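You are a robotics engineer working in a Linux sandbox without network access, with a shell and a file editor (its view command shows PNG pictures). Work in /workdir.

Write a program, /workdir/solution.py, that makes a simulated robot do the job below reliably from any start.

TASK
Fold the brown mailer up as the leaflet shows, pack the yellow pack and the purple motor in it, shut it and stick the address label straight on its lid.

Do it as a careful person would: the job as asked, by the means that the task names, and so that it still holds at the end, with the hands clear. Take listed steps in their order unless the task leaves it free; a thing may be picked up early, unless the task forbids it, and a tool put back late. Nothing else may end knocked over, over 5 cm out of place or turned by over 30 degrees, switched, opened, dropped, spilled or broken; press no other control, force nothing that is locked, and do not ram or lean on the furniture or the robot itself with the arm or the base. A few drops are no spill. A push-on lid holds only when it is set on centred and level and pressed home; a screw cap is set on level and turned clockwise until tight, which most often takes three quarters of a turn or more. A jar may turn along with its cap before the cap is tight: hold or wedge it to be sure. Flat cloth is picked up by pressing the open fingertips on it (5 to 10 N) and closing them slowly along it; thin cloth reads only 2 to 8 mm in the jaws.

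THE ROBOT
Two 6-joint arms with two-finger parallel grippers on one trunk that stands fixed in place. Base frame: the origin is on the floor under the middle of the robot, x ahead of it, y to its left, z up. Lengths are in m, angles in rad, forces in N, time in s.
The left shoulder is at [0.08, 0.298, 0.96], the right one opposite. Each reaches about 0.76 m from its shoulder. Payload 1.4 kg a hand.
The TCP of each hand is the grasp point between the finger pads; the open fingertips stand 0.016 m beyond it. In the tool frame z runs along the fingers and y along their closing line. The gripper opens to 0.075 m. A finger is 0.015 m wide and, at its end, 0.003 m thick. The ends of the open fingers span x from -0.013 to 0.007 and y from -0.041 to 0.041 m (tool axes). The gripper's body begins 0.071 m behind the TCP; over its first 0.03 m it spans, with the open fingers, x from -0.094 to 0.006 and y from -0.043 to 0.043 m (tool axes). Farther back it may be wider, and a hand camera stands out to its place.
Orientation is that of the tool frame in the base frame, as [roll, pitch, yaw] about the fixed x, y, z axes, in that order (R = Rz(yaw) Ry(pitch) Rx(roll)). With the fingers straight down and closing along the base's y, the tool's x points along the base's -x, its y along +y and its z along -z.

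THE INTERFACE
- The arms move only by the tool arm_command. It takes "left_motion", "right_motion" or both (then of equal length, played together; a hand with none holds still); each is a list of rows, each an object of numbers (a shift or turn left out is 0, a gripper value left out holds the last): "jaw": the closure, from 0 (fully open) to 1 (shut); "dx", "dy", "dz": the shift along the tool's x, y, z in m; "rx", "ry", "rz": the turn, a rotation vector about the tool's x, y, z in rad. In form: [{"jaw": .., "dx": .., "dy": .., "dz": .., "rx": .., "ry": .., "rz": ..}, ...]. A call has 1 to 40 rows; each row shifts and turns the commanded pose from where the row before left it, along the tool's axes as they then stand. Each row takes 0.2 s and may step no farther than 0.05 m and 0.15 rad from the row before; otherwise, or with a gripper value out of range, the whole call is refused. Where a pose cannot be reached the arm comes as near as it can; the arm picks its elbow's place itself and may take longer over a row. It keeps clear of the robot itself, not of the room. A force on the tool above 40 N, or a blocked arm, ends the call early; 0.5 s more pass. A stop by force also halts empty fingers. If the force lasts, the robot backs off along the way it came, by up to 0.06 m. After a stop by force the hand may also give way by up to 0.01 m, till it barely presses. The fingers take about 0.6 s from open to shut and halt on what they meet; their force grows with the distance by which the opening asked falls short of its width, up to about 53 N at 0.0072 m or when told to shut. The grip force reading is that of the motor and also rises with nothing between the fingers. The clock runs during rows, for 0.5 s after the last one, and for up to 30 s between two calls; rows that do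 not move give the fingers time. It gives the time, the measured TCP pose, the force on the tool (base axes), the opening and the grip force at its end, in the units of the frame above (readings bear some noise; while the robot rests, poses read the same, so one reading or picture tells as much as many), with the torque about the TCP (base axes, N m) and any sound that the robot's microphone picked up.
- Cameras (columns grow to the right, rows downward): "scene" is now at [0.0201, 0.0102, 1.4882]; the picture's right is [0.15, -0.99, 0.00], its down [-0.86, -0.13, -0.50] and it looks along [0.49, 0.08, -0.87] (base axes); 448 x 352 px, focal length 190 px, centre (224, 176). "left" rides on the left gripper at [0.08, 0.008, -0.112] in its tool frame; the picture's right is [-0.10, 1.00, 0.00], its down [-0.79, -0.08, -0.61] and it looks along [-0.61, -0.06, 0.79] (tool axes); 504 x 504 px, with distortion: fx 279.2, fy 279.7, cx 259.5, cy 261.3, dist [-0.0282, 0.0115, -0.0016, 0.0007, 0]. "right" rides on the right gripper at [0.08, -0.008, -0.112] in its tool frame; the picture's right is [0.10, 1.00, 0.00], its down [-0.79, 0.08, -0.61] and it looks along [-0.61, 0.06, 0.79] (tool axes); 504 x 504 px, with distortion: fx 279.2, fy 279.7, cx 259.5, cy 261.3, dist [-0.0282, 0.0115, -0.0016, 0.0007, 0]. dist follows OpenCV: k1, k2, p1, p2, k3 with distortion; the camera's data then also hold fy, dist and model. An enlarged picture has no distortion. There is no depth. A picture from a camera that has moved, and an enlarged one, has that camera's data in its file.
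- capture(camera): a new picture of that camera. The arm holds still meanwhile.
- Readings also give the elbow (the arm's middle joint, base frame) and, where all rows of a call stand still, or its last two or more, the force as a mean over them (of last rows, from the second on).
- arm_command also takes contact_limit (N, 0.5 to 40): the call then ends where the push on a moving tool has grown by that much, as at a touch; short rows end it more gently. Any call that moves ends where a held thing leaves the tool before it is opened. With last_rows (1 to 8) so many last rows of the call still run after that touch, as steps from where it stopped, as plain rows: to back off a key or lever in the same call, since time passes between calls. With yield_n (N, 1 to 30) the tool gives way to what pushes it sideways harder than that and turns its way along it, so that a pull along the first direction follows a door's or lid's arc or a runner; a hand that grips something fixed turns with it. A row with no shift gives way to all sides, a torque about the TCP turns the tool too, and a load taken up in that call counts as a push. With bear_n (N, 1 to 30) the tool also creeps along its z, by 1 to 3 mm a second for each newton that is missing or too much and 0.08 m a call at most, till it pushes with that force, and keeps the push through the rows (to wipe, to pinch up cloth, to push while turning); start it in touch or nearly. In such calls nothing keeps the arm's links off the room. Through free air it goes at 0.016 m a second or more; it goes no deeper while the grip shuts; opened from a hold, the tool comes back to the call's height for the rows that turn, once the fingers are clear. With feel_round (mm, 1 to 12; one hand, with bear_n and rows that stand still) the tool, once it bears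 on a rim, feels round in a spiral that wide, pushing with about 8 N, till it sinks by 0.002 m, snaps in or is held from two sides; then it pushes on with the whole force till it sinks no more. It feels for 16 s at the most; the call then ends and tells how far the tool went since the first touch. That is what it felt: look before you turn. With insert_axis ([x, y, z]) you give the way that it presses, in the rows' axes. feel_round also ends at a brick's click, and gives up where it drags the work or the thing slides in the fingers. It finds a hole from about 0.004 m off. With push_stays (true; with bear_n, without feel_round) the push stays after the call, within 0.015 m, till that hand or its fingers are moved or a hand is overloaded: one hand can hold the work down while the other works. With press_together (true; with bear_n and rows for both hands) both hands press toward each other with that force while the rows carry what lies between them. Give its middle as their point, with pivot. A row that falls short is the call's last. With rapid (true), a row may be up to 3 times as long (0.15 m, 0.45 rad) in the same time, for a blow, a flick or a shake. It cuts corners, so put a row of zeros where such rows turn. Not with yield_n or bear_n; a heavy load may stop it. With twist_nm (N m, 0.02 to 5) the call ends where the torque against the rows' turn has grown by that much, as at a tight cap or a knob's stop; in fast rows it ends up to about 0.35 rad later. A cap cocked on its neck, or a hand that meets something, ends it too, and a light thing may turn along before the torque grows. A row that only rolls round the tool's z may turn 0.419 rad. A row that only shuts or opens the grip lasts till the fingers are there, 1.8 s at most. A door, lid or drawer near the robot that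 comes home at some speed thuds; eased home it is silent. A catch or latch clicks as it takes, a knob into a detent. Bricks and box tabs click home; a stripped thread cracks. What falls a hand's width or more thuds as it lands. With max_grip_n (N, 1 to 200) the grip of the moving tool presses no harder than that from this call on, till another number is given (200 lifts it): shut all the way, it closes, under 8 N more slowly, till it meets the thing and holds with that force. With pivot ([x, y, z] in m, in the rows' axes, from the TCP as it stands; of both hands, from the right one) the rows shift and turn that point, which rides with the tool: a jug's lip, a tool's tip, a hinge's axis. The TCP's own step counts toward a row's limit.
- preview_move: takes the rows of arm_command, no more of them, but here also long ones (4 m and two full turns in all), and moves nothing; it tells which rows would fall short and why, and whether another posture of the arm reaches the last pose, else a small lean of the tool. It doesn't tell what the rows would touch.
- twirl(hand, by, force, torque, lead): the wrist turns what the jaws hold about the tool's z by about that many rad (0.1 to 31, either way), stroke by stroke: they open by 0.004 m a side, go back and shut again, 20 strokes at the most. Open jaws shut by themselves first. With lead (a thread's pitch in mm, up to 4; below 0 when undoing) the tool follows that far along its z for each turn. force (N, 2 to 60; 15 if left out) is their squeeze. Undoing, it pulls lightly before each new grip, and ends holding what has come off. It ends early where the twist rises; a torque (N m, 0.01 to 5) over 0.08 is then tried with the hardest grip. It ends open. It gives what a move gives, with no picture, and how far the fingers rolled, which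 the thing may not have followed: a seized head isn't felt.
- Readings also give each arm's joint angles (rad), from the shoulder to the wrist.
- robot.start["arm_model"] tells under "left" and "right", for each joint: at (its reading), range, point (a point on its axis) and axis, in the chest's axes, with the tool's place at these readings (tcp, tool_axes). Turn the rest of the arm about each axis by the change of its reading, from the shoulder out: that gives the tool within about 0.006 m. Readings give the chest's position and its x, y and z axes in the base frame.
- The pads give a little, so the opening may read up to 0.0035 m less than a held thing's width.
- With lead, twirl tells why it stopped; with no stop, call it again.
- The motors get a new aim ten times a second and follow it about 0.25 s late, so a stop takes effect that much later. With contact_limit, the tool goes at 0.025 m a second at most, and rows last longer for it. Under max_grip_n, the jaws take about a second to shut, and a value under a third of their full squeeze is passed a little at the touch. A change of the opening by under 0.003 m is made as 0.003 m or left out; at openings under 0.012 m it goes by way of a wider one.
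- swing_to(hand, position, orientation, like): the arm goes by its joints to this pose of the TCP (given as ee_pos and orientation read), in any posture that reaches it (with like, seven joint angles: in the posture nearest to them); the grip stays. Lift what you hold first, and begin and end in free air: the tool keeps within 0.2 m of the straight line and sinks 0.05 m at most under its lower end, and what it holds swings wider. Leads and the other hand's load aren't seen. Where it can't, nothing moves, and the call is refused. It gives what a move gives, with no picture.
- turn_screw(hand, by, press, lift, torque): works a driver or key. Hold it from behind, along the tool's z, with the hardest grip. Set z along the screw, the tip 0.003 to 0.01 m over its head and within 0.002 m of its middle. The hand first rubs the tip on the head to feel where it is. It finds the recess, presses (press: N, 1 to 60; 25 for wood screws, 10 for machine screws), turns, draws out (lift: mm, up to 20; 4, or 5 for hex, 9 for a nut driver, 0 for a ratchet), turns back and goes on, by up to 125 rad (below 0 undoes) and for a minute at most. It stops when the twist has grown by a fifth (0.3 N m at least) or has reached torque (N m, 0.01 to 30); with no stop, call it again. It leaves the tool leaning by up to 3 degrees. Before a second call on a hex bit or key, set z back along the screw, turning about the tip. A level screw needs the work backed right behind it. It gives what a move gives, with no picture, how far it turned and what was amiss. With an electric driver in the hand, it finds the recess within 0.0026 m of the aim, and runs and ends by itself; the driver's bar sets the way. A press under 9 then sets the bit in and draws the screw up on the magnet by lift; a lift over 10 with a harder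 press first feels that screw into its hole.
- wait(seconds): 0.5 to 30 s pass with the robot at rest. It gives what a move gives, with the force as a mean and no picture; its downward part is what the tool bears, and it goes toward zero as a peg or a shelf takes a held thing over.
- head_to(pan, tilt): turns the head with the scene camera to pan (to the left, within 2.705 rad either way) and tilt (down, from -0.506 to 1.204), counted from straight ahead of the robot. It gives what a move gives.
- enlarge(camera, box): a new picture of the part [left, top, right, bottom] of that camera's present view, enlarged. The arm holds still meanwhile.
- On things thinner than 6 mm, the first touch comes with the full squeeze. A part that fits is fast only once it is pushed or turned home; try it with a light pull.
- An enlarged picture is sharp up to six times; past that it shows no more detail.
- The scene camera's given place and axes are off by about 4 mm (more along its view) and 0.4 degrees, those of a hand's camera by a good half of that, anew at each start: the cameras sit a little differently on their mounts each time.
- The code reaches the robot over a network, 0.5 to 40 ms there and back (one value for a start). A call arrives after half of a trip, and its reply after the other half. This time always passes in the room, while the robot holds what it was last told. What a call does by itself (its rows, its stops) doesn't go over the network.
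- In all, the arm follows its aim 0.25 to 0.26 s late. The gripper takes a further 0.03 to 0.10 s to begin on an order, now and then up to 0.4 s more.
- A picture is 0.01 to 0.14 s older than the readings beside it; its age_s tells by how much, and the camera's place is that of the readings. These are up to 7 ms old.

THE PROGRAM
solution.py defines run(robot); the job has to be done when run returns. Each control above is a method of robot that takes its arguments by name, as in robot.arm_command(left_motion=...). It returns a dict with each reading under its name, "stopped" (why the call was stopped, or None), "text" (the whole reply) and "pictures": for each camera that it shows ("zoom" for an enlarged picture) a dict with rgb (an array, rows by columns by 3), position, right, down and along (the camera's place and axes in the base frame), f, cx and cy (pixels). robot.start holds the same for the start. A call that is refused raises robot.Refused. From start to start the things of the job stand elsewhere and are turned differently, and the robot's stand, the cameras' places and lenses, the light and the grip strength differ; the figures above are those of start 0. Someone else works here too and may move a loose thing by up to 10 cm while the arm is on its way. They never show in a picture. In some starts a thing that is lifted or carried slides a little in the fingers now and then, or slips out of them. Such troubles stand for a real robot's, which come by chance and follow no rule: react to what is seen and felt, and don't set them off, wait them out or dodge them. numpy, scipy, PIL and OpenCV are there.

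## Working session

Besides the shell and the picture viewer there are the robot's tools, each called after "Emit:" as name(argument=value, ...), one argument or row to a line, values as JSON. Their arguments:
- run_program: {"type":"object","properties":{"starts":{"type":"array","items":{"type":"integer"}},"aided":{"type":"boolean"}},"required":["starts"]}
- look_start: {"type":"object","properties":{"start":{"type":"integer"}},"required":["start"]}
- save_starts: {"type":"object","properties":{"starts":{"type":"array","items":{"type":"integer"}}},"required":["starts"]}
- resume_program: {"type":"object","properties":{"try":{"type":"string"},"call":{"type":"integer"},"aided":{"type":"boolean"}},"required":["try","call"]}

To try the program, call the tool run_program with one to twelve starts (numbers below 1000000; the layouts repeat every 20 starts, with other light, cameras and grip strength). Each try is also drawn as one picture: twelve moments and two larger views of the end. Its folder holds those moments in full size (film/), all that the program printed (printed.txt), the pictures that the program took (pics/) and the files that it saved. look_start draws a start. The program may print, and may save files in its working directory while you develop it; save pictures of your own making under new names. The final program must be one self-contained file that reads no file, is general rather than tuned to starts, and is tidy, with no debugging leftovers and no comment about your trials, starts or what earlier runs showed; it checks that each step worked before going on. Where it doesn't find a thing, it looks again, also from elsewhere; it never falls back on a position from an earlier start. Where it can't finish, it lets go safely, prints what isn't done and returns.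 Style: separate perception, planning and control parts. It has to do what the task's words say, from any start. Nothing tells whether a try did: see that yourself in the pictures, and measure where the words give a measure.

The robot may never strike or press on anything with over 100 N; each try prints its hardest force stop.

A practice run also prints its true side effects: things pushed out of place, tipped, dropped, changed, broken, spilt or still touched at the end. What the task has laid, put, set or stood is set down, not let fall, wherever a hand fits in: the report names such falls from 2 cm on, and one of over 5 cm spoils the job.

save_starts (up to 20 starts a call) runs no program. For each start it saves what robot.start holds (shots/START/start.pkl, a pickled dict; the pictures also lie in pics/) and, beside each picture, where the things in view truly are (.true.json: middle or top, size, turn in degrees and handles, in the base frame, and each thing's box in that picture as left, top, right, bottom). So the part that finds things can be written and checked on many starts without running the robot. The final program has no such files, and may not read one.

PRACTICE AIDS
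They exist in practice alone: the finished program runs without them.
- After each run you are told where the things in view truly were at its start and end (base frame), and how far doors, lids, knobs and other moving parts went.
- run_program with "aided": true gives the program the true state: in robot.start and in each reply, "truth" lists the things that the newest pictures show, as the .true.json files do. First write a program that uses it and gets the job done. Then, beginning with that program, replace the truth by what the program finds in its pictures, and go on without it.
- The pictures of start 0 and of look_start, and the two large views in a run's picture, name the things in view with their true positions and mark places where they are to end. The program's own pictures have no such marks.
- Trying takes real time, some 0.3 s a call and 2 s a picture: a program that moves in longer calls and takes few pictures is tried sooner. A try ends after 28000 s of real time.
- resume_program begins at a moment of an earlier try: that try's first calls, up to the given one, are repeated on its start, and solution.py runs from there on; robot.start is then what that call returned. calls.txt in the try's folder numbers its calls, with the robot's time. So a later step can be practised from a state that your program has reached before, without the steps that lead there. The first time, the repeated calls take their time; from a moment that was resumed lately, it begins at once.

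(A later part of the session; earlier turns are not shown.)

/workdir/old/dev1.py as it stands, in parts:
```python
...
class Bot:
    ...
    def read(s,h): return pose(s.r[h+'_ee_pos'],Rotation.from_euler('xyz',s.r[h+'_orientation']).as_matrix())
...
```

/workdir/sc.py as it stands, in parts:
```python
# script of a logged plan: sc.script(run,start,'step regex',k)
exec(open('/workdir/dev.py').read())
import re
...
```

```bash
cd /workdir && cat > ed.py <<'E'
import re
def _p(f): return '/workdir/'+(f if '.' in f else 'src/'+f+'.py')
def sub(f,a,b,n=1):
    s=open(_p(f)).read(); assert s.count(a)>=1,(f,a[:60]); assert n!=1 or s.count(a)==1,(f,a[:60],s.count(a)); open(_p(f),'w').write(s.replace(a,b))
def span(f,a,b,new):
    s=open(_p(f)).read(); i=s.index(a); k=s.index(b,i) if b else len(s); open(_p(f),'w').write(s[:i]+new+s[k:])
E
diff -r src src_v4 && python e1.py && cat src/i_steps.py | sed -n 1,380p
```

```text
# ======================================================================================
# The job, step by step
# ======================================================================================
class Steps:
    def plan(self, what, script_of, ranges_of, dislike=None, hands=HANDS, movable=True):
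        """The script for a piece of work, with the working hand and the values that leave the most room.

        Where it is much easier with the mailer elsewhere, the mailer is taken there instead."""
        def best(elsewhere):
            plans = [Plan(self.arms, self.scene, script_of, hand, ranges_of(hand), dislike, self.attempt,
                          self.hints.get((what, hand, self.attempt)), elsewhere) for hand in hands]
            self.hints.update({(what, plan.hand, self.attempt): plan.values for plan in plans})
            return self.chosen(what, min(plans, key=lambda plan: plan.cost), elsewhere)

        here = best(False)
        if movable and here.room < 0.008 + 0.004 * self.attempt and self.relocations[what, self.attempt] < 1 + 2 * (here.room < 0):
            there = best(True)
            if there.cost < 0.7 * here.cost and there.room > -0.002:
                self.relocations[what, self.attempt] += 1
                self.carry(there.move)
                raise Postponed
        if here.room < -0.002:
            raise NoRoom("no room to " + what)
        return script_of(here.hand, **here.values)

    def perform(self, script):
        self.script = script
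        self.hands.sounds.clear()
        self.hands.travel(script.stages[0].ways, self.scene)
        self.check_unmoved()
        legs = []
        stages = [stage for stage in script.stages[1:] if stage.step]
        for stage in stages:
            if stage.free:
                self.hands.travel({hand: w for hand, w in stage.ways.items() if w is not self.hands.way[hand]}, stage.scene, stage.load)
                continue
            legs.append((stage.ways, stage.step))
            if stage.pause is not None or stage.settle or stage is stages[-1]:
                self.hands.follow(legs, **({"max_grip_n": stage.grip} if stage.grip else {}))
                legs, self.scene = [], stage.scene
                if stage.settle:
                    self.hands.settle(script.hand)
                if stage.pause:
                    self.hands.wait(stage.pause)
                self.note(stage)
                if stage.check:
                    stage.check()

    def home_bearing(self, hand):
        """The direction from the mailer to an arm's foot, in the mailer's frame."""
        u, v, _ = apply(inv(self.scene.box), self.arms[hand].base)
        return np.degrees(np.arctan2(v, u))

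    def stance(self, hand, prefix="", tilt=(0, 48)):
        """Ranges of heading, tilt and roll that suit an arm."""
        home = self.home_bearing(hand)
        return {prefix + "heading": (home + 50, home + 310), prefix + "tilt": tilt, prefix + "roll": (home - 125, home + 125)}

    def pin(self, hand, tilt=(-35, 48)):
        """Ranges of heading and tilt for the hand that holds the card down while this one works."""
        home = self.home_bearing(other_than(hand))
        return {"hold_heading": (home + 55, home + 305), "hold_tilt": tilt}

    def gape(self):
        """How wide the jaws come round the front wall, whose place is less sure while the blank can tip."""
        return 0.036 if "back" in self.done else 0.056

    def arrived(self, hand, within, otherwise):
        def check():
            if np.linalg.norm(self.hands.miss(hand)) > within:
                raise Trouble(otherwise)
        return check

    def gripped(self, hand, what):
        def check():
            if self.hands.opening(hand) < 0.0012:
                raise Trouble(f"the jaws missed the {what}")
        return check

    # ---- front and back wall ---------------------------------------------------------
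    def raise_front(self, top=77):
        """Pins the back wall and lifts the front edge with a pad: once, to leave it clear of the board, and once more,
        until the wall slides into the jaws. Then bends both creases far enough for a finger to get under the walls."""
        scene = self.scene.laid_flat()
        forward, start, kink = scene.box[:3, 1], max(scene.angles["back"], 0), max(scene.angles["front"], 0)
        flat, rest = start < 6 and kink < 15, 38

        def tipped(tip, front):
            return scene.but(scene.box @ turn_about(BACK_CREASE, -X * rad(tip)), back=tip, front=front)

        def script_of(hand, scoop_u, tilt, u, flip, skew, hold_u, hold_v, hold_heading, hold_tilt):
            def scoop(tip, squeeze=0.0, depth=0.0, leant=0.0, opening=0.06):
                R = scene.box[:3, :3] @ rot(vec(rad(tilt), 0, 0)) @ aim(180, leant * skew, 90 + 90 * np.sign(flip))
                return scooping(tipped(tip, 0 if flat else kink), scoop_u, R, opening, squeeze, min(tip / 8, 1.4, squeeze), depth)

            def bending(tip, angle, force=(0, 0, 0)):
                then = tipped(tip, angle)
                return pinching(then.panel("front"), place, 90 + skew, flip).pushing(then.box[:3, :3] @ force), None, then

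            place = vec(u, -0.094, 0)
            hold = straddling(scene.box, hold_u, hold_v + 0.032 * abs(cos(hold_heading)), hold_heading, hold_tilt)
            s = Script(hand, tipped(start, kink), ["front", "front_earL", "front_earR"])
            first, depth = (0, 0) if flat else (start, 0.01)
            before = scoop(first, 0, depth).moved(-0.009 * forward)
            self.press_flat(s, before.moved(0.03 * Z), hold, 20, "back")
            s.add(before.moved(0.002 * Z), step=0.012)
            s.ways[hand].room = np.abs(scene.on_board(apply(before.T, before.point)) + 0.001) + (-0.007 if flat else PLENTY)
            if flat:
                s.via(before.pushing(-8 * Z), pause=0, check=lambda: self.hands.touch_down(hand))
                s.via(before.pushing(-3 * Z))
                s.via(scoop(0).pushing(forward - 4 * Z), step=0.004)
                s.via(scoop(0).pushing(7 * forward - 5 * Z), hold.pushing(-20 * Z - 3 * forward), pause=0)
                for tip in (0, 1, 4, 10, 20):
                    s.add(scoop(tip, 7), None, tipped(tip, 0), step=0.012, weighed=tip == 10)
                s.add(scoop(34, 7), None, tipped(34, 0), step=0.012, pause=0)
                s.via(scoop(20, 3), step=0.03)
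                s.via(scoop(14).moved(-0.012 * forward))
                s.via(before.moved(0.001 * Z), None, tipped(0, 0))
                s.via(before.pushing(-3 * Z), pause=0)
                s.via(scoop(0).pushing(3 * forward - 3 * Z), step=0.004)
            s.via(scoop(first, 6, depth), step=0.004, pause=0)
            for tip in np.linspace(first, max(40 - kink, first), 5):
                s.via(scoop(tip, 6, depth, np.interp(tip, [first + 10, first + 60], [0, 0.8])), step=0.015)
            last = max(56 - kink, first)
            s.add(scoop(last, 4, 0.016, 0.75, 0.04), None, tipped(last, kink), step=0.012, pause=0)
            s.add(bending(58, 24)[0].opened(0.02), hold.pushing(-16 * Z), tipped(58, 24), step=0.012, pause=0)
            s.via(*bending(58, 24), pause=0.5, check=self.gripped(hand, "front wall"))
            s.add(*bending(top, 16, 2.4 * Z), step=0.03, pause=6)
            s.via(*bending(55, 22), step=0.03)
            s.via(None, hold)
            s.add(None, hold.backed(0.02), pause=0)
            s.via(None, self.aside(other_than(hand)), free=True)
            s.via(*bending(40, 42), step=0.03)
            s.add(*bending(20, 62), step=0.03)
            for angle in (80, 94):
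                then = scene.but(back=rest, front=angle)
                s.add(pinching(then.panel("front"), place, 90 + skew, flip).pushing(-3 * Z), None, then, step=0.03)
            s.stages[-1].pause = 2
            done = pinching(scene.but(front=75).panel("front"), place, 90 + skew, flip)
            s.via(done)
            s.via(done.opened(0.05))
            s.via(done.opened(0.05).backed(0.05), None, scene.but(back=rest, front=48), step=0.03)
            return s

        self.perform(self.plan("raise the front wall", script_of, lambda hand: dict(
            scoop_u=(-0.066, 0.066), tilt=(7, 9), u=(-0.062, 0.062), flip=(-1, 1), skew=(-48, 48), hold_u=(-0.068, 0.068), hold_v=(0.078, 0.108),
            **self.pin(hand)), lambda scoop_u, u, hold_u, skew, **_:
            0.15 * abs(scoop_u - hold_u) + 0.1 * abs(scoop_u - u) + 0.01 * (abs(u) < 0.028) + 0.01 * (abs(scoop_u) < 0.022) + 1e-4 * abs(skew), movable=False))

    def press_flat(self, script, work, hold, force, panel="base"):
        """Stages that set the holding fingers on a panel, which may stand tipped, and press it down."""
        pressed, ends = script.scene, apply(hold.T, [(0, y * hold.opening / 2, TIP[2]) for y in (-1, 1)])
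        rise = apply(self.scene.panel(panel) @ inv(pressed.panel(panel)), ends) - ends
        rise = np.where(rise[..., 0, 2:] > rise[..., 1, 2:], rise[..., 0, :], rise[..., 1, :])
        script.add(work, hold.moved(rise + 0.03 * Z), self.scene)
        script.via(None, hold.moved(rise + 0.004 * Z), step=0.015)
        script.via(None, hold.moved(0.002 * Z), step=0.012)
        script.via(None, hold.pushing(-force * Z), pressed, pause=0)

    def sweep(self, script, name, at, angles, away, dwell, or_else=lambda angle: ()):
        """Stages in which shut fingers bend a crease through these angles, hold it there and let it spring back."""
        scene, start, top = script.scene, angles[0], angles[-1]
        end = SET_SHARE * top
        script.add(at(start))
        for k, angle in enumerate(angles[1:], 1):
            script.add(at(angle, np.clip((angle - start) / 30, 0, 1)), None, scene.but(**{name: angle}),
                       step=0.009, pause=dwell if angle == top else None)
            for angles_then in or_else(angle):
                script.or_else(**angles_then)
        for angle in np.linspace(top, end - 8, 5)[1:]:
            script.via(at(angle), step=0.03)
        script.add(at(end - 8).backed(away), None, scene.but(**{name: end}), step=0.03)

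    def crease_front(self, top=144):
        """Bends the front wall right over, so that it springs back to upright."""
        scene = self.scene.laid_flat()
        angles = np.linspace(scene.angles["front"] - 4, top, 7)

        def script_of(hand, u, heading, tilt, roll, follow, hold_u, hold_v, hold_heading, hold_tilt):
            def at(angle, load=0.0):
                R = scene.box[:3, :3] @ rot(-X * rad(follow * (angle - top))[..., None]) @ aim(heading, tilt, roll)
                return sweeping(scene.but(front=angle).panel("front"), FRONT_AND_EARS, -side * u, -0.103, R,
                                load * np.interp(angle, [125, top], [3.8, 11]))
            side, s = self.arms[hand].side, Script(hand, scene, ["front"])
            hold = straddling(scene.box, side * hold_u, hold_v - 0.022 * abs(cos(hold_heading)), hold_heading, hold_tilt, 0.04)
            self.press_flat(s, at(angles[0]).backed(0.04), hold, 20)
            self.sweep(s, "front", at, angles, 0.04, 12)
            s.via(None, hold)
            s.via(None, hold.moved(0.05 * Z))
            return s

        self.perform(self.plan("fold the front wall", script_of, lambda hand: dict(
            u=(0.022, 0.065), follow=(0, 0.4), hold_u=(-0.02, 0.07), hold_v=(0.03, 0.043), **self.stance(hand, tilt=(10, 55)),
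            **self.pin(hand)),
            lambda u, hold_u, heading, tilt, **_: 0.15 * (u + hold_u) + 3e-4 * np.maximum(30 - tilt * sin(heading), 0)))

    def crease_back(self, top=147):
        """Bends the back wall right over, by the lid and at last by its own rim, so that it springs back to upright."""
        scene = self.scene.laid_flat()
        angles = np.r_[np.linspace(scene.angles["back"] - 4, 95, 4), 110, 122, 133]

        def script_of(hand, first_u, last_u, first_v, last_v, follow, heading, tilt, roll, hold_u, hold_heading, hold_tilt, **last):
            def at(angle, load=0.0, slid=0.0):
                stance = between((heading, tilt, roll), last.values(), slid)
                R = scene.box[:3, :3] @ rot(X * rad((1 - slid) * follow * (angle - top))[..., None]) @ aim(*stance)
                u, v = between((first_u, first_v), (last_u, last_v), np.interp(angle, [angles[0], 100], [0, 1]))
                v = v + slid * (0.106 - v)
                return sweeping(scene.but(back=angle).panel("lid"), LID_AND_WINGS, -side * u, v, R, load * 0.24 / (v - 0.0515))
            side, s = self.arms[hand].side, Script(hand, scene, ["lid", "back", "wingL", "wingR"])
            hold = straddling(scene.box, side * hold_u, 0, hold_heading, hold_tilt, 0.072)
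            self.press_flat(s, at(angles[0]).backed(0.07), hold, 22)
            s.add(at(angles[0]))
            for angle in angles[1:]:
                w, then = at(angle, np.clip((angle - angles[0]) / 30, 0, 1)), scene.but(back=angle)
                s.add(sparing_wing(w, then, "RL"[int(side > 0)]), None, then)
            for slid in (0.5, 1):
                w = at(131, 0.9, slid)
                s.add(w.pushing(w.force - 0.45 * np.linalg.norm(w.force, axis=-1)[..., None] * s.scene.panel("back")[:3, 1]))
            bent = at(top, 0, 1).pushing(scene.box[:3, :3] @ [0, -3.8, -11.4])
            s.add(bent, None, scene.but(back=top), pause=0, check=lambda: self.bear_on(hand, bent, scene.but(back=top).panel("back")))
            s.via(at(133, 1, 1), step=0.03)
            s.via(at(133, 1, 0.5), step=0.03)
            for angle in np.linspace(133, 72, 5):
                s.via(at(angle, 0.5 * (angle > 100)), step=0.03)
            s.add(at(72).backed(0.07), None, scene.but(back=80), step=0.03)
            s.via(None, hold)
            s.via(None, hold.moved(0.05 * Z))
            return s

        self.perform(self.plan("fold the back wall", script_of, lambda hand: dict(
            first_u=(0.05, 0.095), last_u=(0, 0.062), first_v=(0.165, 0.19), last_v=(0.16, 0.2), follow=(0, 0.5), hold_u=(0.14, 0.195),
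            **self.stance(hand, tilt=(30, 70)), **self.pin(hand, (-48, 48)), **self.stance(hand, "last_", (0, 50))),
            lambda first_u, last_u, last_v, hold_u, heading, roll, last_heading, last_roll, **_:
            0.15 * first_u + 0.02 * (last_u + hold_u) / (last_v - 0.05) + 2e-5 * (abs(heading - last_heading) + abs(roll - last_roll))))

    def bear_on(self, hand, w, wall, torque=0.82):
        """Keeps a torque on the back wall, wherever on it the fingers have come to lie, and eases it as the wall creeps."""
        outward, inward = wall[:3, 1], wall[:3, 2]
        reached = lambda: apply(self.hands.pose(hand), TIP) - apply(w.T, TIP)
        start = reached() @ inward
        for k in range(5):
            lever, crept = 0.0545 + reached() @ outward, reached() @ inward - start
            torque = np.clip(torque * (1 - 30 * (crept - 0.009) * (k > 0)), 0.6, 0.92)
            self.hands.go(hand, w.pushing(unit(w.force) * torque / max(lever, 0.056) + np.clip(500 * (0.05 - lever), 0, 4) * outward))
            self.hands.wait(2)
            self.note("bear")

    # ---- ears and side walls ---------------------------------------------------------
    def hold_front(self, script, work, hold_u, hold_skew, hold_flip, upright=88):
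        """Stages that take the front wall in the jaws, set it upright and press it on the board.

        Gives the holding hand's way, and a function that adds the stages in which it lets go."""
        scene = script.scene
        place = vec(self.arms[script.hand].side * hold_u, -0.094, 0)
        grip, hold = (pinching(scene.but(front=angle).panel("front"), place, 90 + hold_skew, hold_flip)
                      for angle in (scene.angles["front"], upright))
        script.touched = {**script.touched, other_than(script.hand): ["front"]}
        around = grip.opened(self.gape())
        script.add(work, around.backed(0.045))
        script.add(None, around, pause=0)
        script.via(None, grip, pause=0.5, check=self.gripped(other_than(script.hand), "front wall"))
        script.via(None, hold.pushing(-12 * Z), scene.but(front=upright), pause=0)

        def release():
            script.via(None, hold)
            for w in (grip, around, around.backed(0.05)):
                script.via(None, w, script.scene.but(front=scene.angles["front"]))
        return hold, release

    HOLD_FRONT = dict(hold_u=(0.028, 0.055), hold_skew=(-50, 50), hold_flip=(-1, 1))

    def fold_ear(self, wall, tag, top=156):
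        """Pushes an ear in until it nearly lies on its wall, so that it springs back to square."""
        scene, name = self.scene.laid_flat(), wall + "_ear" + tag
        side, end = 1 if tag == "R" else -1, 1 if wall == "back" else -1
        angles = np.linspace(scene.angles[name] - 10, top, 8)
        leant = scene.angles["back"]
        parts = [part * (side, end) for part in (rectangle(0.105, 0.127, 0.0545, 0.082 if wall == "back" else 0.099),
                                                 rectangle(0.06, 0.095, 0.0515, 0.1165), rectangle(0.08, 0.127, 0.092, 0.105))]

        def script_of(hand, v, heading, tilt, roll, last_heading, last_tilt, last_roll, turn_at, **hold):
            def at(angle, load=0.0):
                stance = between((heading, tilt, roll), (last_heading, last_tilt, last_roll), np.clip(0.5 + (angle - turn_at) / 130, 0, 1))
                then = scene.but(front=88, back=np.interp(angle, [80, 130], [leant + 6, 66]), **{name: angle})
                risen = np.interp(angle, [30, 90], [-0.006, 0.003]) * (wall == "back")
                return sweeping(then.panel(name), OUTLINES[name], side * 0.115, end * (v + risen), scene.box[:3, :3] @ aim(*stance), load * 2.3,
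                                parts[:2 + (wall == "back")])
            s = Script(hand, scene, [name])
            _, release = self.hold_front(s, at(angles[0]).backed(0.06), **hold)
            self.sweep(s, name, at, angles, 0.07, 2, lambda angle: [{"back": 91 if angle < 110 else 60}][:wall == "back"])
            release()
            return s

        self.perform(self.plan("fold the " + name, script_of, lambda hand: dict(
            **self.HOLD_FRONT, **self.stance(hand, tilt=(0, 58)), **self.stance(hand, "last_"), turn_at=(50, 100), v=(0.067, 0.074)),
            lambda v, heading, roll, last_heading, last_roll, tilt, last_tilt, **_:
            0.05 * v + 1e-5 * (abs(heading - last_heading) + abs(roll - last_roll) + tilt + last_tilt), [HANDS[side > 0]]))

    def set_back_wall(self, goal):
        """The back crease has some friction: a push on a wing, from behind or from the front, sets the wall's lean."""
        scene = self.scene.laid_flat()
        face = np.sign(goal - scene.angles["back"])
        start, goal = scene.angles["back"] - 9 * face, goal + face * min(1 + 2 * self.attempt, 4)
        by_flat_wing = [hand for hand, tag in zip(HANDS, "LR") if abs(scene.angles["wing" + tag]) < 30]

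        def script_of(hand, u, heading, tilt, roll, **hold):
            def at(angle, push=0.0):
                frame = scene.but(back=angle).panel(wing) @ np.diag([face, 1, face, 1])
                return sweeping(frame, OUTLINES[wing] * (face, 1), face * side * u, 0.172, scene.box[:3, :3] @ aim(heading, tilt, roll), push)
            side = -self.arms[hand].side
            wing = "wing" + "LR"[int(side > 0)]
            s = Script(hand, scene, [wing])
            _, release = self.hold_front(s, at(start).backed(0.05), **hold)
            s.add(at(start))
            s.add(at(goal, 0.5), None, s.scene.but(back=goal), step=0.008, pause=1)
            s.add(at(goal - 13 * face), step=0.006)
            s.add(at(goal - 13 * face).backed(0.05))
            release()
            return s

        self.perform(self.plan("set the back wall's lean", script_of, lambda hand: dict(
            **self.HOLD_FRONT, u=(0.1, 0.115), **self.stance(hand, tilt=(20, 70))), lambda u, **_: 0.1 * u, by_flat_wing or HANDS))

    def roll_side(self, tag):
        """Tips the mailer to get a finger under a side flap, stands the flap against the ears and rolls it over them:
        one finger bends the inner wall down while the other backs the outer wall, until the tab clicks home."""
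        scene, side = self.scene.laid_flat(), 1 if tag == "R" else -1
        box, inward = scene.box, -side * scene.box[:3, 0]
        names = [part + tag for part in ("outer", "top", "inner")]
        rest, kink = scene.angles[names[0]], scene.angles[names[1]] + scene.angles[names[2]]
        first = max(rest, 24)
        flat = rest + kink / 2 < first
        tipping = box @ pose(0.016 * Z) @ turn_about(-side * 0.083 * X, -side * Y * rad(8)) @ inv(box)

        def script_of(hand, v, lean, first_lean, first_across, across, **hold):
            def bent(outer, over):
                return s.scene.but(box, **dict(zip(names, (outer, min(0.7 * over, 90), max(0.3 * over, over - 90)))))

            def pushed(outer, over, load=1.0):
                tilt, leant = between((first_across, first_lean), (across, lean), np.interp(outer + over - kink, [62, 102], [0, 1]))
                shut = sweeping(bent(outer, over).panel(names[2]), OUTLINES[names[2]], side * 0.199, v,
                                box[:3, :3] @ leaning(-side * tilt, leant), load * np.interp(over, [kink, kink + 50], [1.2, 2.8]))
                return with_one_finger(shut, np.interp(outer + over - kink, [36, 67], [0.012, 0.07]), inward)

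            def straddled(over, gap, tilt, lever):
                tip = apply(panel_pose(names[2], bent(90, over).angles), vec(side * (0.155 + lever), 0, -CARD / 2))
                opening = (0.0845 + gap - side * tip[0]) / cos(tilt)
                R = leaning(-side * tilt, lean)
                return way(box, vec(tip[0], v, tip[2]), R, opening, pad(R, opening, side * X), -(2 + sin(over)) * Z)

            def cupped(outer, load=1.0):
                tilt, leant = between((first_across + 4, first_lean), (across, lean), np.interp(outer, [50, 90], [0, 1]))
                R, wall = leaning(-side * tilt, leant), fold(names[0], outer)
                return way(box, apply(wall, vec(side * 0.131, v, -CARD / 2)), R, 0.07, pad(R, 0.07, -side * X), 2.5 * load * wall[:3, 2])

            def stand_up():
                under = pushed(first - 0.1 * kink, kink - 5 - 0.1 * kink, 0)
                if flat:
                    s.via(None, held)
                    s.add(under.moved(-0.04 * inward), Way(tipping @ held.T), s.scene.but(tipping @ box))
                    s.add(under)
                    s.add(pushed(first, kink + 10), held.pushing(-2 * Z), bent(first, kink + 10), step=0.008, pause=0)
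                else:
                    s.add(under)
                s.via(None, held.pushing(-12 * Z), pause=0)
                for outer in np.linspace(first, 91, 5)[1:]:
                    s.add(pushed(outer, kink + 12), None, bent(outer, kink + 12))
                for over in (45, 70, 88):
                    if over > kink + 12:
                        s.add(pushed(90, over), None, bent(90, over), step=0.012)

            def stand_up_again():
                s.add(cupped(rest - 10, 0))
                for outer in np.linspace(rest, 91, 4):
                    s.add(cupped(outer), None, s.scene.but(**{names[0]: outer}), step=0.008)

            def roll_over():
                for over, gap, tilt, lever in ((112, 0.004, 18, 0.036), (130, 0.004, 10, 0.041), (150, 0.003, 3, 0.046)):
```

```bash
cd /workdir && sed -n 381,740p src/i_steps.py
```

```text
                    s.add(straddled(over, gap, tilt, lever), None, bent(90, over), step=0.008)
                s.stages[-1].pause, s.stages[-1].check = 0, self.arrived(hand, 0.02, "the fingers did not get round the side wall")
                s.via(straddled(160, 0.002, 0, 0.049), pause=0)
                s.via(straddled(168, 0.001, -2, 0.052), pause=0)

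            s = Script(hand, scene, names + ["front_ear" + tag, "back_ear" + tag])
            home = straddled(180, 0.001, -3, 0.05)
            if self.rolled(tag):
                begin, phases = home.opened(0.034).backed(0.075), [lambda: s.add(home.opened(0.034).backed(0))]
            elif kink > 80:
                begin, phases = cupped(rest - 10).backed(0.05), [stand_up_again, roll_over]
            else:
                begin, phases = pushed(first - 0.1 * kink, kink - 5 - 0.1 * kink).moved(0.02 * Z - 0.04 * inward), [stand_up, roll_over]
            held, release = self.hold_front(s, begin, **hold)
            for phase in phases:
                phase()
            s.via(home.opened(0.014), pause=0)
            s.add(home.opened(0.009), None, bent(90, 180), step=0.004, pause=0, check=lambda: self.stroke_home(hand, tag, home, inward))
            clear = home.opened(0.03).moved(0.01 * inward)
            s.via(clear, pause=0)
            s.add(clear.backed(0.095), pause=0)
            release()
            return s

        self.perform(self.plan("roll the side wall", script_of, lambda hand: dict(
            v=(-0.025, 0.005), lean=(0, 45), first_lean=(0, 35), first_across=(45, 58), across=(25, 40), **self.HOLD_FRONT),
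            lambda v, lean, **_: 0.1 * abs(v) + 1e-4 * lean, [HANDS[side > 0]]))

    def stroke_home(self, hand, tag, home, inward):
        """The inner finger pushes the inner wall out over its slot and strokes it down, until the tab clicks."""
        for side in "LR":
            self.done.discard("seated" + side)
            self.attempts["seat_side", (side,)] = 0
        top, low = home.opened(0.018), home.opened(0.018).moved(-0.006 * Z)
        for push in (6, 8, 10):
            self.hands.go(hand, top, top.pushing(-push * inward), low.pushing(-push * (inward + 0.6 * Z)), step=0.003)
            self.note("stroke")
            self.hands.go(hand, low.pushing(-4 * (inward + Z)))
            self.note("eased")
            if self.clicked(tag):
                return
            self.hands.go(hand, low.moved(0.002 * inward), top.moved(0.002 * inward))

    def clicked(self, tag):
        if "click" in self.hands.sounds:
            self.done.add(tag)
        return tag in self.done

    def seat_side(self, tag):
        """Presses on the top of a rolled side wall, which sends its tab right home."""
        scene, side = self.scene.laid_flat(), 1 if tag == "R" else -1

        def script_of(hand, v, tilt, flip):
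            R = aim(90, tilt, 90 + 90 * np.sign(flip))
            on = way(scene.box, vec(side * 0.079, v, 0.068), R)
            s = Script(hand, scene, [part + tag for part in ("outer", "top", "inner", "front_ear", "back_ear")])
            s.add(on.moved(0.03 * Z))
            s.add(on.moved(0.003 * Z), step=0.012, pause=0)
            s.via(on.pushing(-15 * Z), pause=0.5, check=self.arrived(hand, 0.012, "the fingers missed the side wall"))
            s.via(on)
            s.via(on.moved(0.04 * Z))
            return s

        self.perform(self.plan("seat the side wall", script_of, lambda hand: dict(v=(-0.02, 0.0), tilt=(0, 25), flip=(-1, 1)),
                               lambda v, tilt, **_: 0.1 * abs(v) + 1e-4 * tilt, [HANDS[side > 0]]))
        self.done.add("seated" + tag)
        self.clicked(tag)

    # ---- moving the mailer -----------------------------------------------------------
    def turn_blank(self):
        """Pins the flat blank at one point and pushes it round that point by an edge, toward a handier pose."""
        scene, goal = self.scene, handy_place(self.scene, 0.315)

        def turning(pivot_u, pivot_v, swing, **_):
            return turn_about(apply(scene.box, vec(pivot_u, pivot_v, 0)), vec(0, 0, rad(swing)))

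        def script_of(hand, edge, pivot_u, pivot_v, swing, heading, tilt, roll, follow, hold_heading, hold_tilt):
            def at(share, away=0.0):
                R = aim(heading - share * follow * swing, tilt, roll - share * follow * swing)
                place = point + out * (tip_reach(R, out) + away)[..., None] + vec(0, 0, tip_reach(R, Z) - CARD / 2)
                return way(turning(pivot_u, pivot_v, share * swing) @ scene.box, place, R, force=-3 * Z)
            point, out = np.moveaxis(PUSHED_EDGES[np.int32(edge)], -2, 0)
            pivot, hold = vec(pivot_u, pivot_v, 0), straddling(scene.box, pivot_u, pivot_v, hold_heading, hold_tilt, 0)
            before, *after = (scene.room_to_move(turning(pivot_u, pivot_v, share * swing).reshape(-1, 4, 4)) for share in np.linspace(0, 1, 12))
            hold.room = np.min([-np.min([beyond(part, pivot) for part in BLANK_BARS], 0), 0.25 * np.sign(swing) * np.cross(out, point - pivot)[..., 2] - 0.018,
                                np.squeeze(np.min(after, 0) + 0.008 - np.minimum(before, 0.004))], 0)
            s = Script(hand, scene)
            s.via(at(0, 0.008).moved(0.03 * Z), hold.moved(0.03 * Z))
            s.add(at(0, 0.008).moved(0.002 * Z), hold, step=0.012, pause=0)
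            s.via(at(0, 0.008), hold.pushing(-8 * Z), pause=0)
            for share in np.linspace(0, 1, 7):
                s.add(at(share), step=0.012)
            s.via(at(1, 0.008).moved(0.002 * Z), hold, pause=0)
            s.via(at(1, 0.008).moved(0.04 * Z), hold.moved(0.04 * Z), scene.but(turning(pivot_u, pivot_v, swing) @ scene.box))
            return s

        self.perform(self.plan("turn the blank", script_of, lambda hand: dict(
            edge=(0, len(PUSHED_EDGES) - 0.01), pivot_u=(-0.2, 0.2), pivot_v=(-0.1, 0.26), swing=(-80, 80), follow=(0, 1),
            **self.stance(hand, tilt=(0, 35)), **self.pin(hand)), lambda **values: 8 * awkwardness(turning(**values) @ scene.box, goal), movable=False))

    def carry(self, move):
        """Slides the mailer by its front wall as far along a displacement as one grip allows."""
        scene, goal = self.scene, move @ self.scene.box

        def script_of(hand, u, skew, flip):
            def holding(share, lift=0.0):
                then = scene.with_mailer_moved(shifted(blend(scene.box, goal, part * share), lift * Z) @ inv(scene.box))
                return pinching(then.panel("front"), vec(u, -0.094, 0), 90 + skew, flip), None, then
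            grip, end = holding(0)[0], holding(1)[0]
            s = Script(hand, scene, ["front"])
            s.add(grip.opened(self.gape()).backed(0.045))
            s.add(grip.opened(self.gape()), pause=0)
            s.via(grip, pause=0.5, check=self.gripped(hand, "front wall"))
            for share in np.linspace(0, 1, 4):
                s.add(*holding(share, 0.006))
            s.via(*holding(1), pause=0)
            s.add(end.opened(self.gape()))
            s.add(end.opened(self.gape()).backed(0.05))
            return s

        for part in (1, 0.6, 0.3):
            with suppress(NoRoom):
                return self.perform(self.plan("move the mailer", script_of, lambda hand: dict(u=(-0.06, 0.06), skew=(-50, 50), flip=(-1, 1)),
                                              lambda u, skew, **_: 0.01 * (abs(u) < 0.028) + 0.02 * abs(u) + 2e-5 * abs(skew), movable=False))
        raise NoRoom("no room to move the mailer")

    # ---- the goods -------------------------------------------------------------------
    def move_item(self, name, goal, turns, inside):
        """Takes the pack or the motor and sets it down at a pose, turned by an angle out of a range."""
        scene, item = self.scene, ITEMS[name]
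        start, rest = scene.blocks[name][0], scene.placed(name, None)

        def script_of(hand, quarter, tilt, lean, turn, about):
            every = 2 if inside else item["every"]
            quarter = np.floor(quarter / every) * every
            width = np.max(item["widths"][np.int32(quarter) % 2])

            def holding(frame, lean, spare):
                R = rot(vec(0, 0, quarter * np.pi / 2)) @ rot(vec(0, rad(tilt), 0)) @ rot(vec(rad(lean), 0, 0)) @ aim(0, 0, 0)
                w = way(frame, item["grip"], R, min(width + spare, FULL_OPENING), TIP - 0.005 * Z)
                spared = np.vstack([block_points(*block, 0.008) for block in rest.blocks.values()])
                w.room = np.minimum(0.012 + hand_room(w.T, apply(frame, item["spared"]), width, False).min(-1),
                                    0.004 + hand_room(w.T, spared, w.opening, False).min(-1))
                return w

            end = goal @ pose(R=rot(vec(0, 0, rad(turn + item["alike"] * (about > 0)))))
            grip, held, put = holding(start, lean, 0.028), holding(start, 0 * lean, 0), holding(end, 0 * lean, 0.006)
            s = Script(hand, rest, anchored=True)
            s.add(grip.backed(0.06))
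            s.via(grip.backed(0.05), pause=0, check=lambda: self.confirm(hand, name, start))
            s.add(grip, step=0.012, settle=True)
            s.via(grip.opened(0), pause=0.5, grip=item["squeeze"], check=self.gripped(hand, name))
            s.add(held.opened(0).moved(0.02 * Z), step=0.008, pause=0)
            s.anchored = not inside
            s.add(put.opened(0).moved((0.085 if inside else 0.02) * Z), free=True, load=(inv(held.T) @ start, SIZES[name]))
            s.via(put.opened(0).moved(0.007 * Z), step=0.012, settle=True)
            s.via(put.opened(0).pushing(-1.5 * Z), step=0.004, pause=0)
            s.add(put, pause=0)
            if inside and name == "pack":
                tips, u, v = apply(put.T, TIP), scene.box[:3, 0], scene.box[:3, 1]
                put = Way(turn_about(tips, -v * rad(15)) @ put.T, width + 0.01).moved(0.022 * u + 0.002 * Z)
                s.add(put, step=0.006)
            s.add(put.moved(0.08 * Z), step=0.015, pause=0, grip=200)
            s.via(scene=scene.placed(name, goal @ pose(0.018 * (inside and name == "pack") * -Y)))
            return s

        script = self.plan("move the " + name, script_of, lambda hand: dict(
            quarter=(0, 3.99), tilt=(-58, 58), lean=(-22, 22), turn=turns, about=(-1, 1)),
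            lambda lean, tilt, turn, **_: 5e-4 * abs(lean) + 3e-5 * abs(tilt) + 3e-5 * abs(turn), ["left"], False)
        try:
            self.perform(script)
        except Trouble:
            if self.hands.holds_something(script.hand):
                grip, _, lifted = (stage.ways[script.hand] for stage in script.stages[2:5])
                self.hands.travel({script.hand: lifted}, rest, script.stages[5].load)
                self.hands.go(script.hand, lifted.moved(-0.02 * Z), grip, step=0.005)
            self.scene = scene
            raise

    def park(self, name):
        """Sets an item down where the left hand reaches it well and it is in the way of nothing."""
        self.find_closely(name)
        scene, (low, high) = self.scene, np.sort(self.scene.board, 0)[[0, -1]]
        P = np.stack(np.meshgrid(*np.linspace(low, high, 60).T[:2], scene.floor + (SIZES[name][2] - CARD) / 2), -1).reshape(-1, 3)
        others = cdist(P, [T[:3, 3] for other, (T, _) in scene.blocks.items() if other != name]).min(1)
        reach = np.linalg.norm((P - self.arms["left"].base)[:, :2], axis=1)
        short = [(0.17 - scene.off_mailer(P)), 3 * (0.05 - scene.on_board(P)), 3 * (0.11 - others), 2 * (np.abs(reach - 0.35) - 0.08)]
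        self.move_item(name, pose(P[np.argmin(np.maximum(short, 0).sum(0) - 0.02 * P[:, 1])], scene.box[:3, :3] @ rot(Z * rad(ITEMS[name]["seat"][2]))),
                       (-70, 70), False)

    def pack(self, name):
        """Brings the mailer to where it can be filled, shut and labelled, and puts an item in."""
        goal = handy_place(self.scene, 0.27)
        if not self.attempt and np.abs(apply(goal, PANEL_CORNERS["base"]) - apply(self.scene.box, PANEL_CORNERS["base"])).max() > 0.025:
            self.carry(goal @ inv(self.scene.box))
            raise Postponed
        self.find_closely(name)
        u, v, yaw = ITEMS[name]["seat"]
        try:
            self.move_item(name, self.scene.box @ pose([u, v, (CARD + SIZES[name][2]) / 2], rot(Z * rad(yaw))), ITEMS[name]["turns"], True)
        except NoRoom:
            self.park(name)

    # ---- the lid ---------------------------------------------------------------------
    def fold_tuck(self, top=92):
        """Takes the tuck flap in the jaws and turns it over about its crease, bearing down on the upright lid."""
        scene = self.scene
        start = scene.angles["tuck"]

        def script_of(hand, u, slant, flip, reach):
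            def at(angle, load=0.0):
                then = scene.but(tuck=angle)
                w = pinching(then.panel("tuck"), vec(side * u, 0.216 + reach, 0), -90 - side * slant, flip)
                hinge = apply(inv(w.T) @ then.panel("tuck"), np.array([0, 0.21, 0]))
                return Way(w.T, 0, hinge, -load * then.panel("lid")[:3, 1]), None, then
            side, s = -self.arms[hand].side, Script(hand, scene, ["tuck"])
            grip = at(start)[0].opened(0.03)
            s.add(grip.backed(0.04))
            s.add(grip, pause=0)
            s.via(grip.opened(0), pause=0.5, check=self.gripped(hand, "tuck flap"))
            for angle in np.linspace(start, top, 6):
                s.add(*at(angle, 4))
            s.stages[-1].pause = 8
            s.via(*at(SET_SHARE * top, 1))
            done = at(SET_SHARE * top)[0].opened(0.03)
            s.via(done)
            s.add(done.backed(0.05))
            return s

        self.perform(self.plan("fold the tuck flap", script_of, lambda hand: dict(
            u=(0, 0.04), slant=(0, 60), flip=(-1, 1), reach=(0.025, 0.038))))

    def fold_wing(self, tag, top=166):
        """Pushes a wing over until it lies on the lid, so that it springs back to a little past square."""
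        scene, name, side = self.scene, "wing" + tag, 1 if tag == "R" else -1
        angles = np.linspace(scene.angles[name] - 10, top, 8)
        parts = [part * (side, 1) for part in (rectangle(0.102, 0.128, 0.145, 0.185), rectangle(0.05, 0.092, 0.1165, 0.216),
                                               rectangle(0.08, 0.128, 0.192, 0.21))]

        def script_of(hand, v, heading, tilt, roll, last_heading, last_tilt, last_roll, turn_at, **hold):
            def at(angle, load=0.0):
                stance = between((heading, tilt, roll), (last_heading, last_tilt, last_roll), np.clip(0.5 + (angle - turn_at) / 130, 0, 1))
                then = scene.but(lid=scene.angles["lid"] + 8 * load * cos(angle), **{name: angle})
                return sweeping(then.panel(name), OUTLINES[name], side * 0.112, v, scene.box[:3, :3] @ aim(*stance), load * 3, parts)
            s = Script(hand, scene, [name])
            _, release = self.hold_front(s, at(angles[0]).backed(0.06), **hold, upright=scene.angles["front"])
            self.sweep(s, name, at, angles, 0.07, 8)
            release()
            return s

        self.perform(self.plan("fold the " + name, script_of, lambda hand: dict(
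            **self.HOLD_FRONT, **self.stance(hand, tilt=(0, 70)), **self.stance(hand, "last_", (0, 75)), turn_at=(50, 110), v=(0.162, 0.172)),
            lambda v, heading, roll, last_heading, last_roll, tilt, last_tilt, **_:
            0.1 * (v - 0.16) + 1e-5 * (abs(heading - last_heading) + abs(roll - last_roll) + tilt + last_tilt), [HANDS[side > 0]]))

    def shut_lid(self, bent=116):
        """Sets the open jaws astride the tuck's crease: one finger keeps the tuck bent while the other brings the lid
        down, until the tuck is inside the front wall."""
        scene = self.scene
        start, rest = scene.angles["lid"], scene.angles["tuck"]

        def script_of(hand, u, across, flip, first_lean):
            def tool(lean, opening, direction):
                R = rot(vec(rad(first_lean + lean), 0, 0)) @ aim(0, across, 90 + 90 * np.sign(flip))
                return R, opening, pad(R, opening, direction) + vec(TIP_HALF_WIDTH * np.clip(-7 * R[..., 2, 0], -1, 1), 0, 0)

            def astride(lid, tuck, load=1.0, lever=0.038):
                turn, then = 0.8 * np.clip(lid - 22, 0, 35), scene.but(lid=lid, tuck=tuck)
                under, tip = panel_pose("lid", then.angles), apply(panel_pose("tuck", then.angles), vec(0, 0.216 + lever, -CARD / 2))
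                reach = (apply(inv(under), tip)[2] + CARD / 2) / cos(lid - np.mean(first_lean) - turn)
                force = load * vec(0, min(4.2 * sin(lid), 2.2), -max(4.2 * cos(lid), 3.2))
                return way(scene.box, tip + vec(u, 0, 0), *tool(turn, reach if tuck > 95 else 0.055, Y), force), None, then

            def pressing(lid, turn, opening, force):
                then = scene.but(lid=lid, tuck=100)
                under = panel_pose("lid", then.angles)
                return way(scene.box, apply(under, vec(u, 0.18, -CARD / 2)), *tool(turn, opening, -Y), -force * Z), None, then

            s = Script(hand, scene, ["tuck", "lid", "wingL", "wingR", "front"])
            if start < 60:
                s.add(astride(start, rest - 10, 0, 0.043)[0].moved(0.03 * Z))
                s.add(*astride(start, rest, 0, 0.043), step=0.01)
                s.add(*astride(min(start + 6, 48), 92, 0.8, 0.04), step=0.01)
                for lid in (22, 34, 45, 56, 66):
                    s.add(*astride(max(lid, min(start + 6, 48)), bent), step=0.008)
            else:
                s.add(pressing(start - 20, 20, 0.044, 0)[0])
            s.add(*pressing(74, 20, 0.044, 5), step=0.004)
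            s.add(*pressing(82, 14, 0.05, 5), step=0.004)
            s.add(*pressing(90, 8, 0.056, 6), step=0.004)
            s.add(*pressing(90, 8, 0.056, 12), pause=5)
            s.via(pressing(90, 8, 0.056, 0)[0], pause=0)
            s.via(pressing(90, 0, FULL_OPENING, 0)[0].moved(0.1 * Z), None, scene.but(lid=90, tuck=90))
            return s

        self.perform(self.plan("shut the lid", script_of, lambda hand: dict(
            u=(-0.025, 0.025), across=(-35, 35), flip=(-1, 1), first_lean=(-8, 5)),
            lambda u, across, first_lean, **_: 0.1 * abs(u) + 2e-4 * abs(across) + 2e-4 * abs(first_lean + 4)))

    # ---- the label -------------------------------------------------------------------
    def stick_label(self):
        """Takes the label by the end that stands out of the feeder, peels it off and lays it on the lid, far end first."""
        self.find_closely("feeder")
        scene, label, hinge = self.scene, self.scene.blocks["feeder"][0] @ LABEL_ON_FEEDER, np.array([0, -0.012, 0])
        goal = scene.box @ LABEL_SEAT

        def script_of(hand, u, slant, skew, flip, last_slant, hold_heading, hold_tilt):
            def holding(frame, slant, lift=0.0, ahead=0.0):
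                frame = frame @ pose([0, ahead, lift]) @ turn_about(hinge, vec(-rad(slant), 0, 0))
                return pinching(frame, place, 90 + skew, flip)
            place = vec(u, -0.031, 0)
            grip = pinching(label @ turn_about(place, vec(-rad(slant), 0, 0)), place, 90 + skew, flip, 0.03)
            hold = straddling(goal @ pose(-CARD / 2 * Z), 0, 0.02, hold_heading, hold_tilt, 0.02)
            s = Script(hand, scene, ["feeder", "lid"], ["lid"])
            load = inv(holding(label, 0).T) @ label @ pose(0.01 * Y), np.array([0.06, 0.06, 0.02])
            s.add(grip.backed(0.05))
            s.via(grip.backed(0.04), pause=0, check=lambda: self.confirm(hand, "feeder", scene.blocks["feeder"][0]))
            s.add(grip, step=0.01, settle=True)
            s.via(grip.opened(0.016))
            s.via(holding(label, slant), step=0.005, pause=0.5)
            s.add(holding(label, slant, 0.03, 0.004), step=0.005)
            s.add(holding(label, slant, 0.085, 0.02), step=0.008, pause=0, check=lambda: self.done.add("label"))
            s.add(holding(goal, last_slant, 0.08), free=True, load=load)
            s.via(holding(goal, last_slant, 0.055 * sin(np.mean(last_slant)) + 0.008, 0.006), step=0.01, settle=True)
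            laid = holding(goal, last_slant)
            s.add(laid, step=0.005, pause=0)
            s.add(None, hold.moved(0.04 * Z), free=True)
            s.add(None, hold.moved(0.002 * Z), step=0.01, pause=0)
            s.add(None, hold.pushing(-8 * Z), pause=0)
            below = Way(laid.T, 0.014, pad(laid.T[..., :3, :3], 0.014, Z))
            below = below.moved(apply(laid.T, TIP) - laid.T[..., :3, 3] - turned(laid.T[..., :3, :3], below.point))
            s.via(below, pause=0)
            s.add(below.moved(-0.03 * goal[:3, 1]), step=0.004, pause=0)
            s.add(below.moved(-0.03 * goal[:3, 1]).backed(0.03), hold)
            s.via(None, hold.moved(0.05 * Z))
            return s

        self.perform(self.plan("stick the label on", script_of, lambda hand: dict(
            u=(-0.015, 0.015), slant=(15, 55), skew=(-60, 60), flip=(-1, 1), last_slant=(20, 50), **self.pin(hand, (0, 48))),
            lambda u, slant, skew, last_slant, **_: 0.1 * abs(u) + 2e-4 * (slant + last_slant) + 1e-4 * abs(skew), ["right"], False))

    def smooth_label(self):
        """Presses the label on, row by row from its far end, and with it the lid home."""
        scene = self.scene
        label = scene.box @ pose(np.r_[apply(inv(scene.box), self.label[:3, 3])[:2], LABEL_SEAT[2, 3]])

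        def script_of(hand, tilt, flip):
            s = Script(hand, scene, ["lid"])
            for v in np.linspace(0.03, -0.032, 5):
                R = aim(90, tilt, 90 * np.sign(flip))
                on = way(label, vec(0, v, tip_reach(R, Z)), R, 0.036)
                s.add(on.moved((0.025 if s.stages else 0.04) * Z))
                s.via(on.moved(0.002 * Z), step=0.01, pause=0)
                s.via(on.pushing(-12 * Z), pause=0.5)
                s.via(on)
                s.via(on.moved(0.025 * Z))
            return s

        self.perform(self.plan("press the label on", script_of, lambda hand: dict(tilt=(-10, 35), flip=(-1, 1)),
                               lambda tilt, **_: 1e-4 * abs(tilt), movable=False))
```

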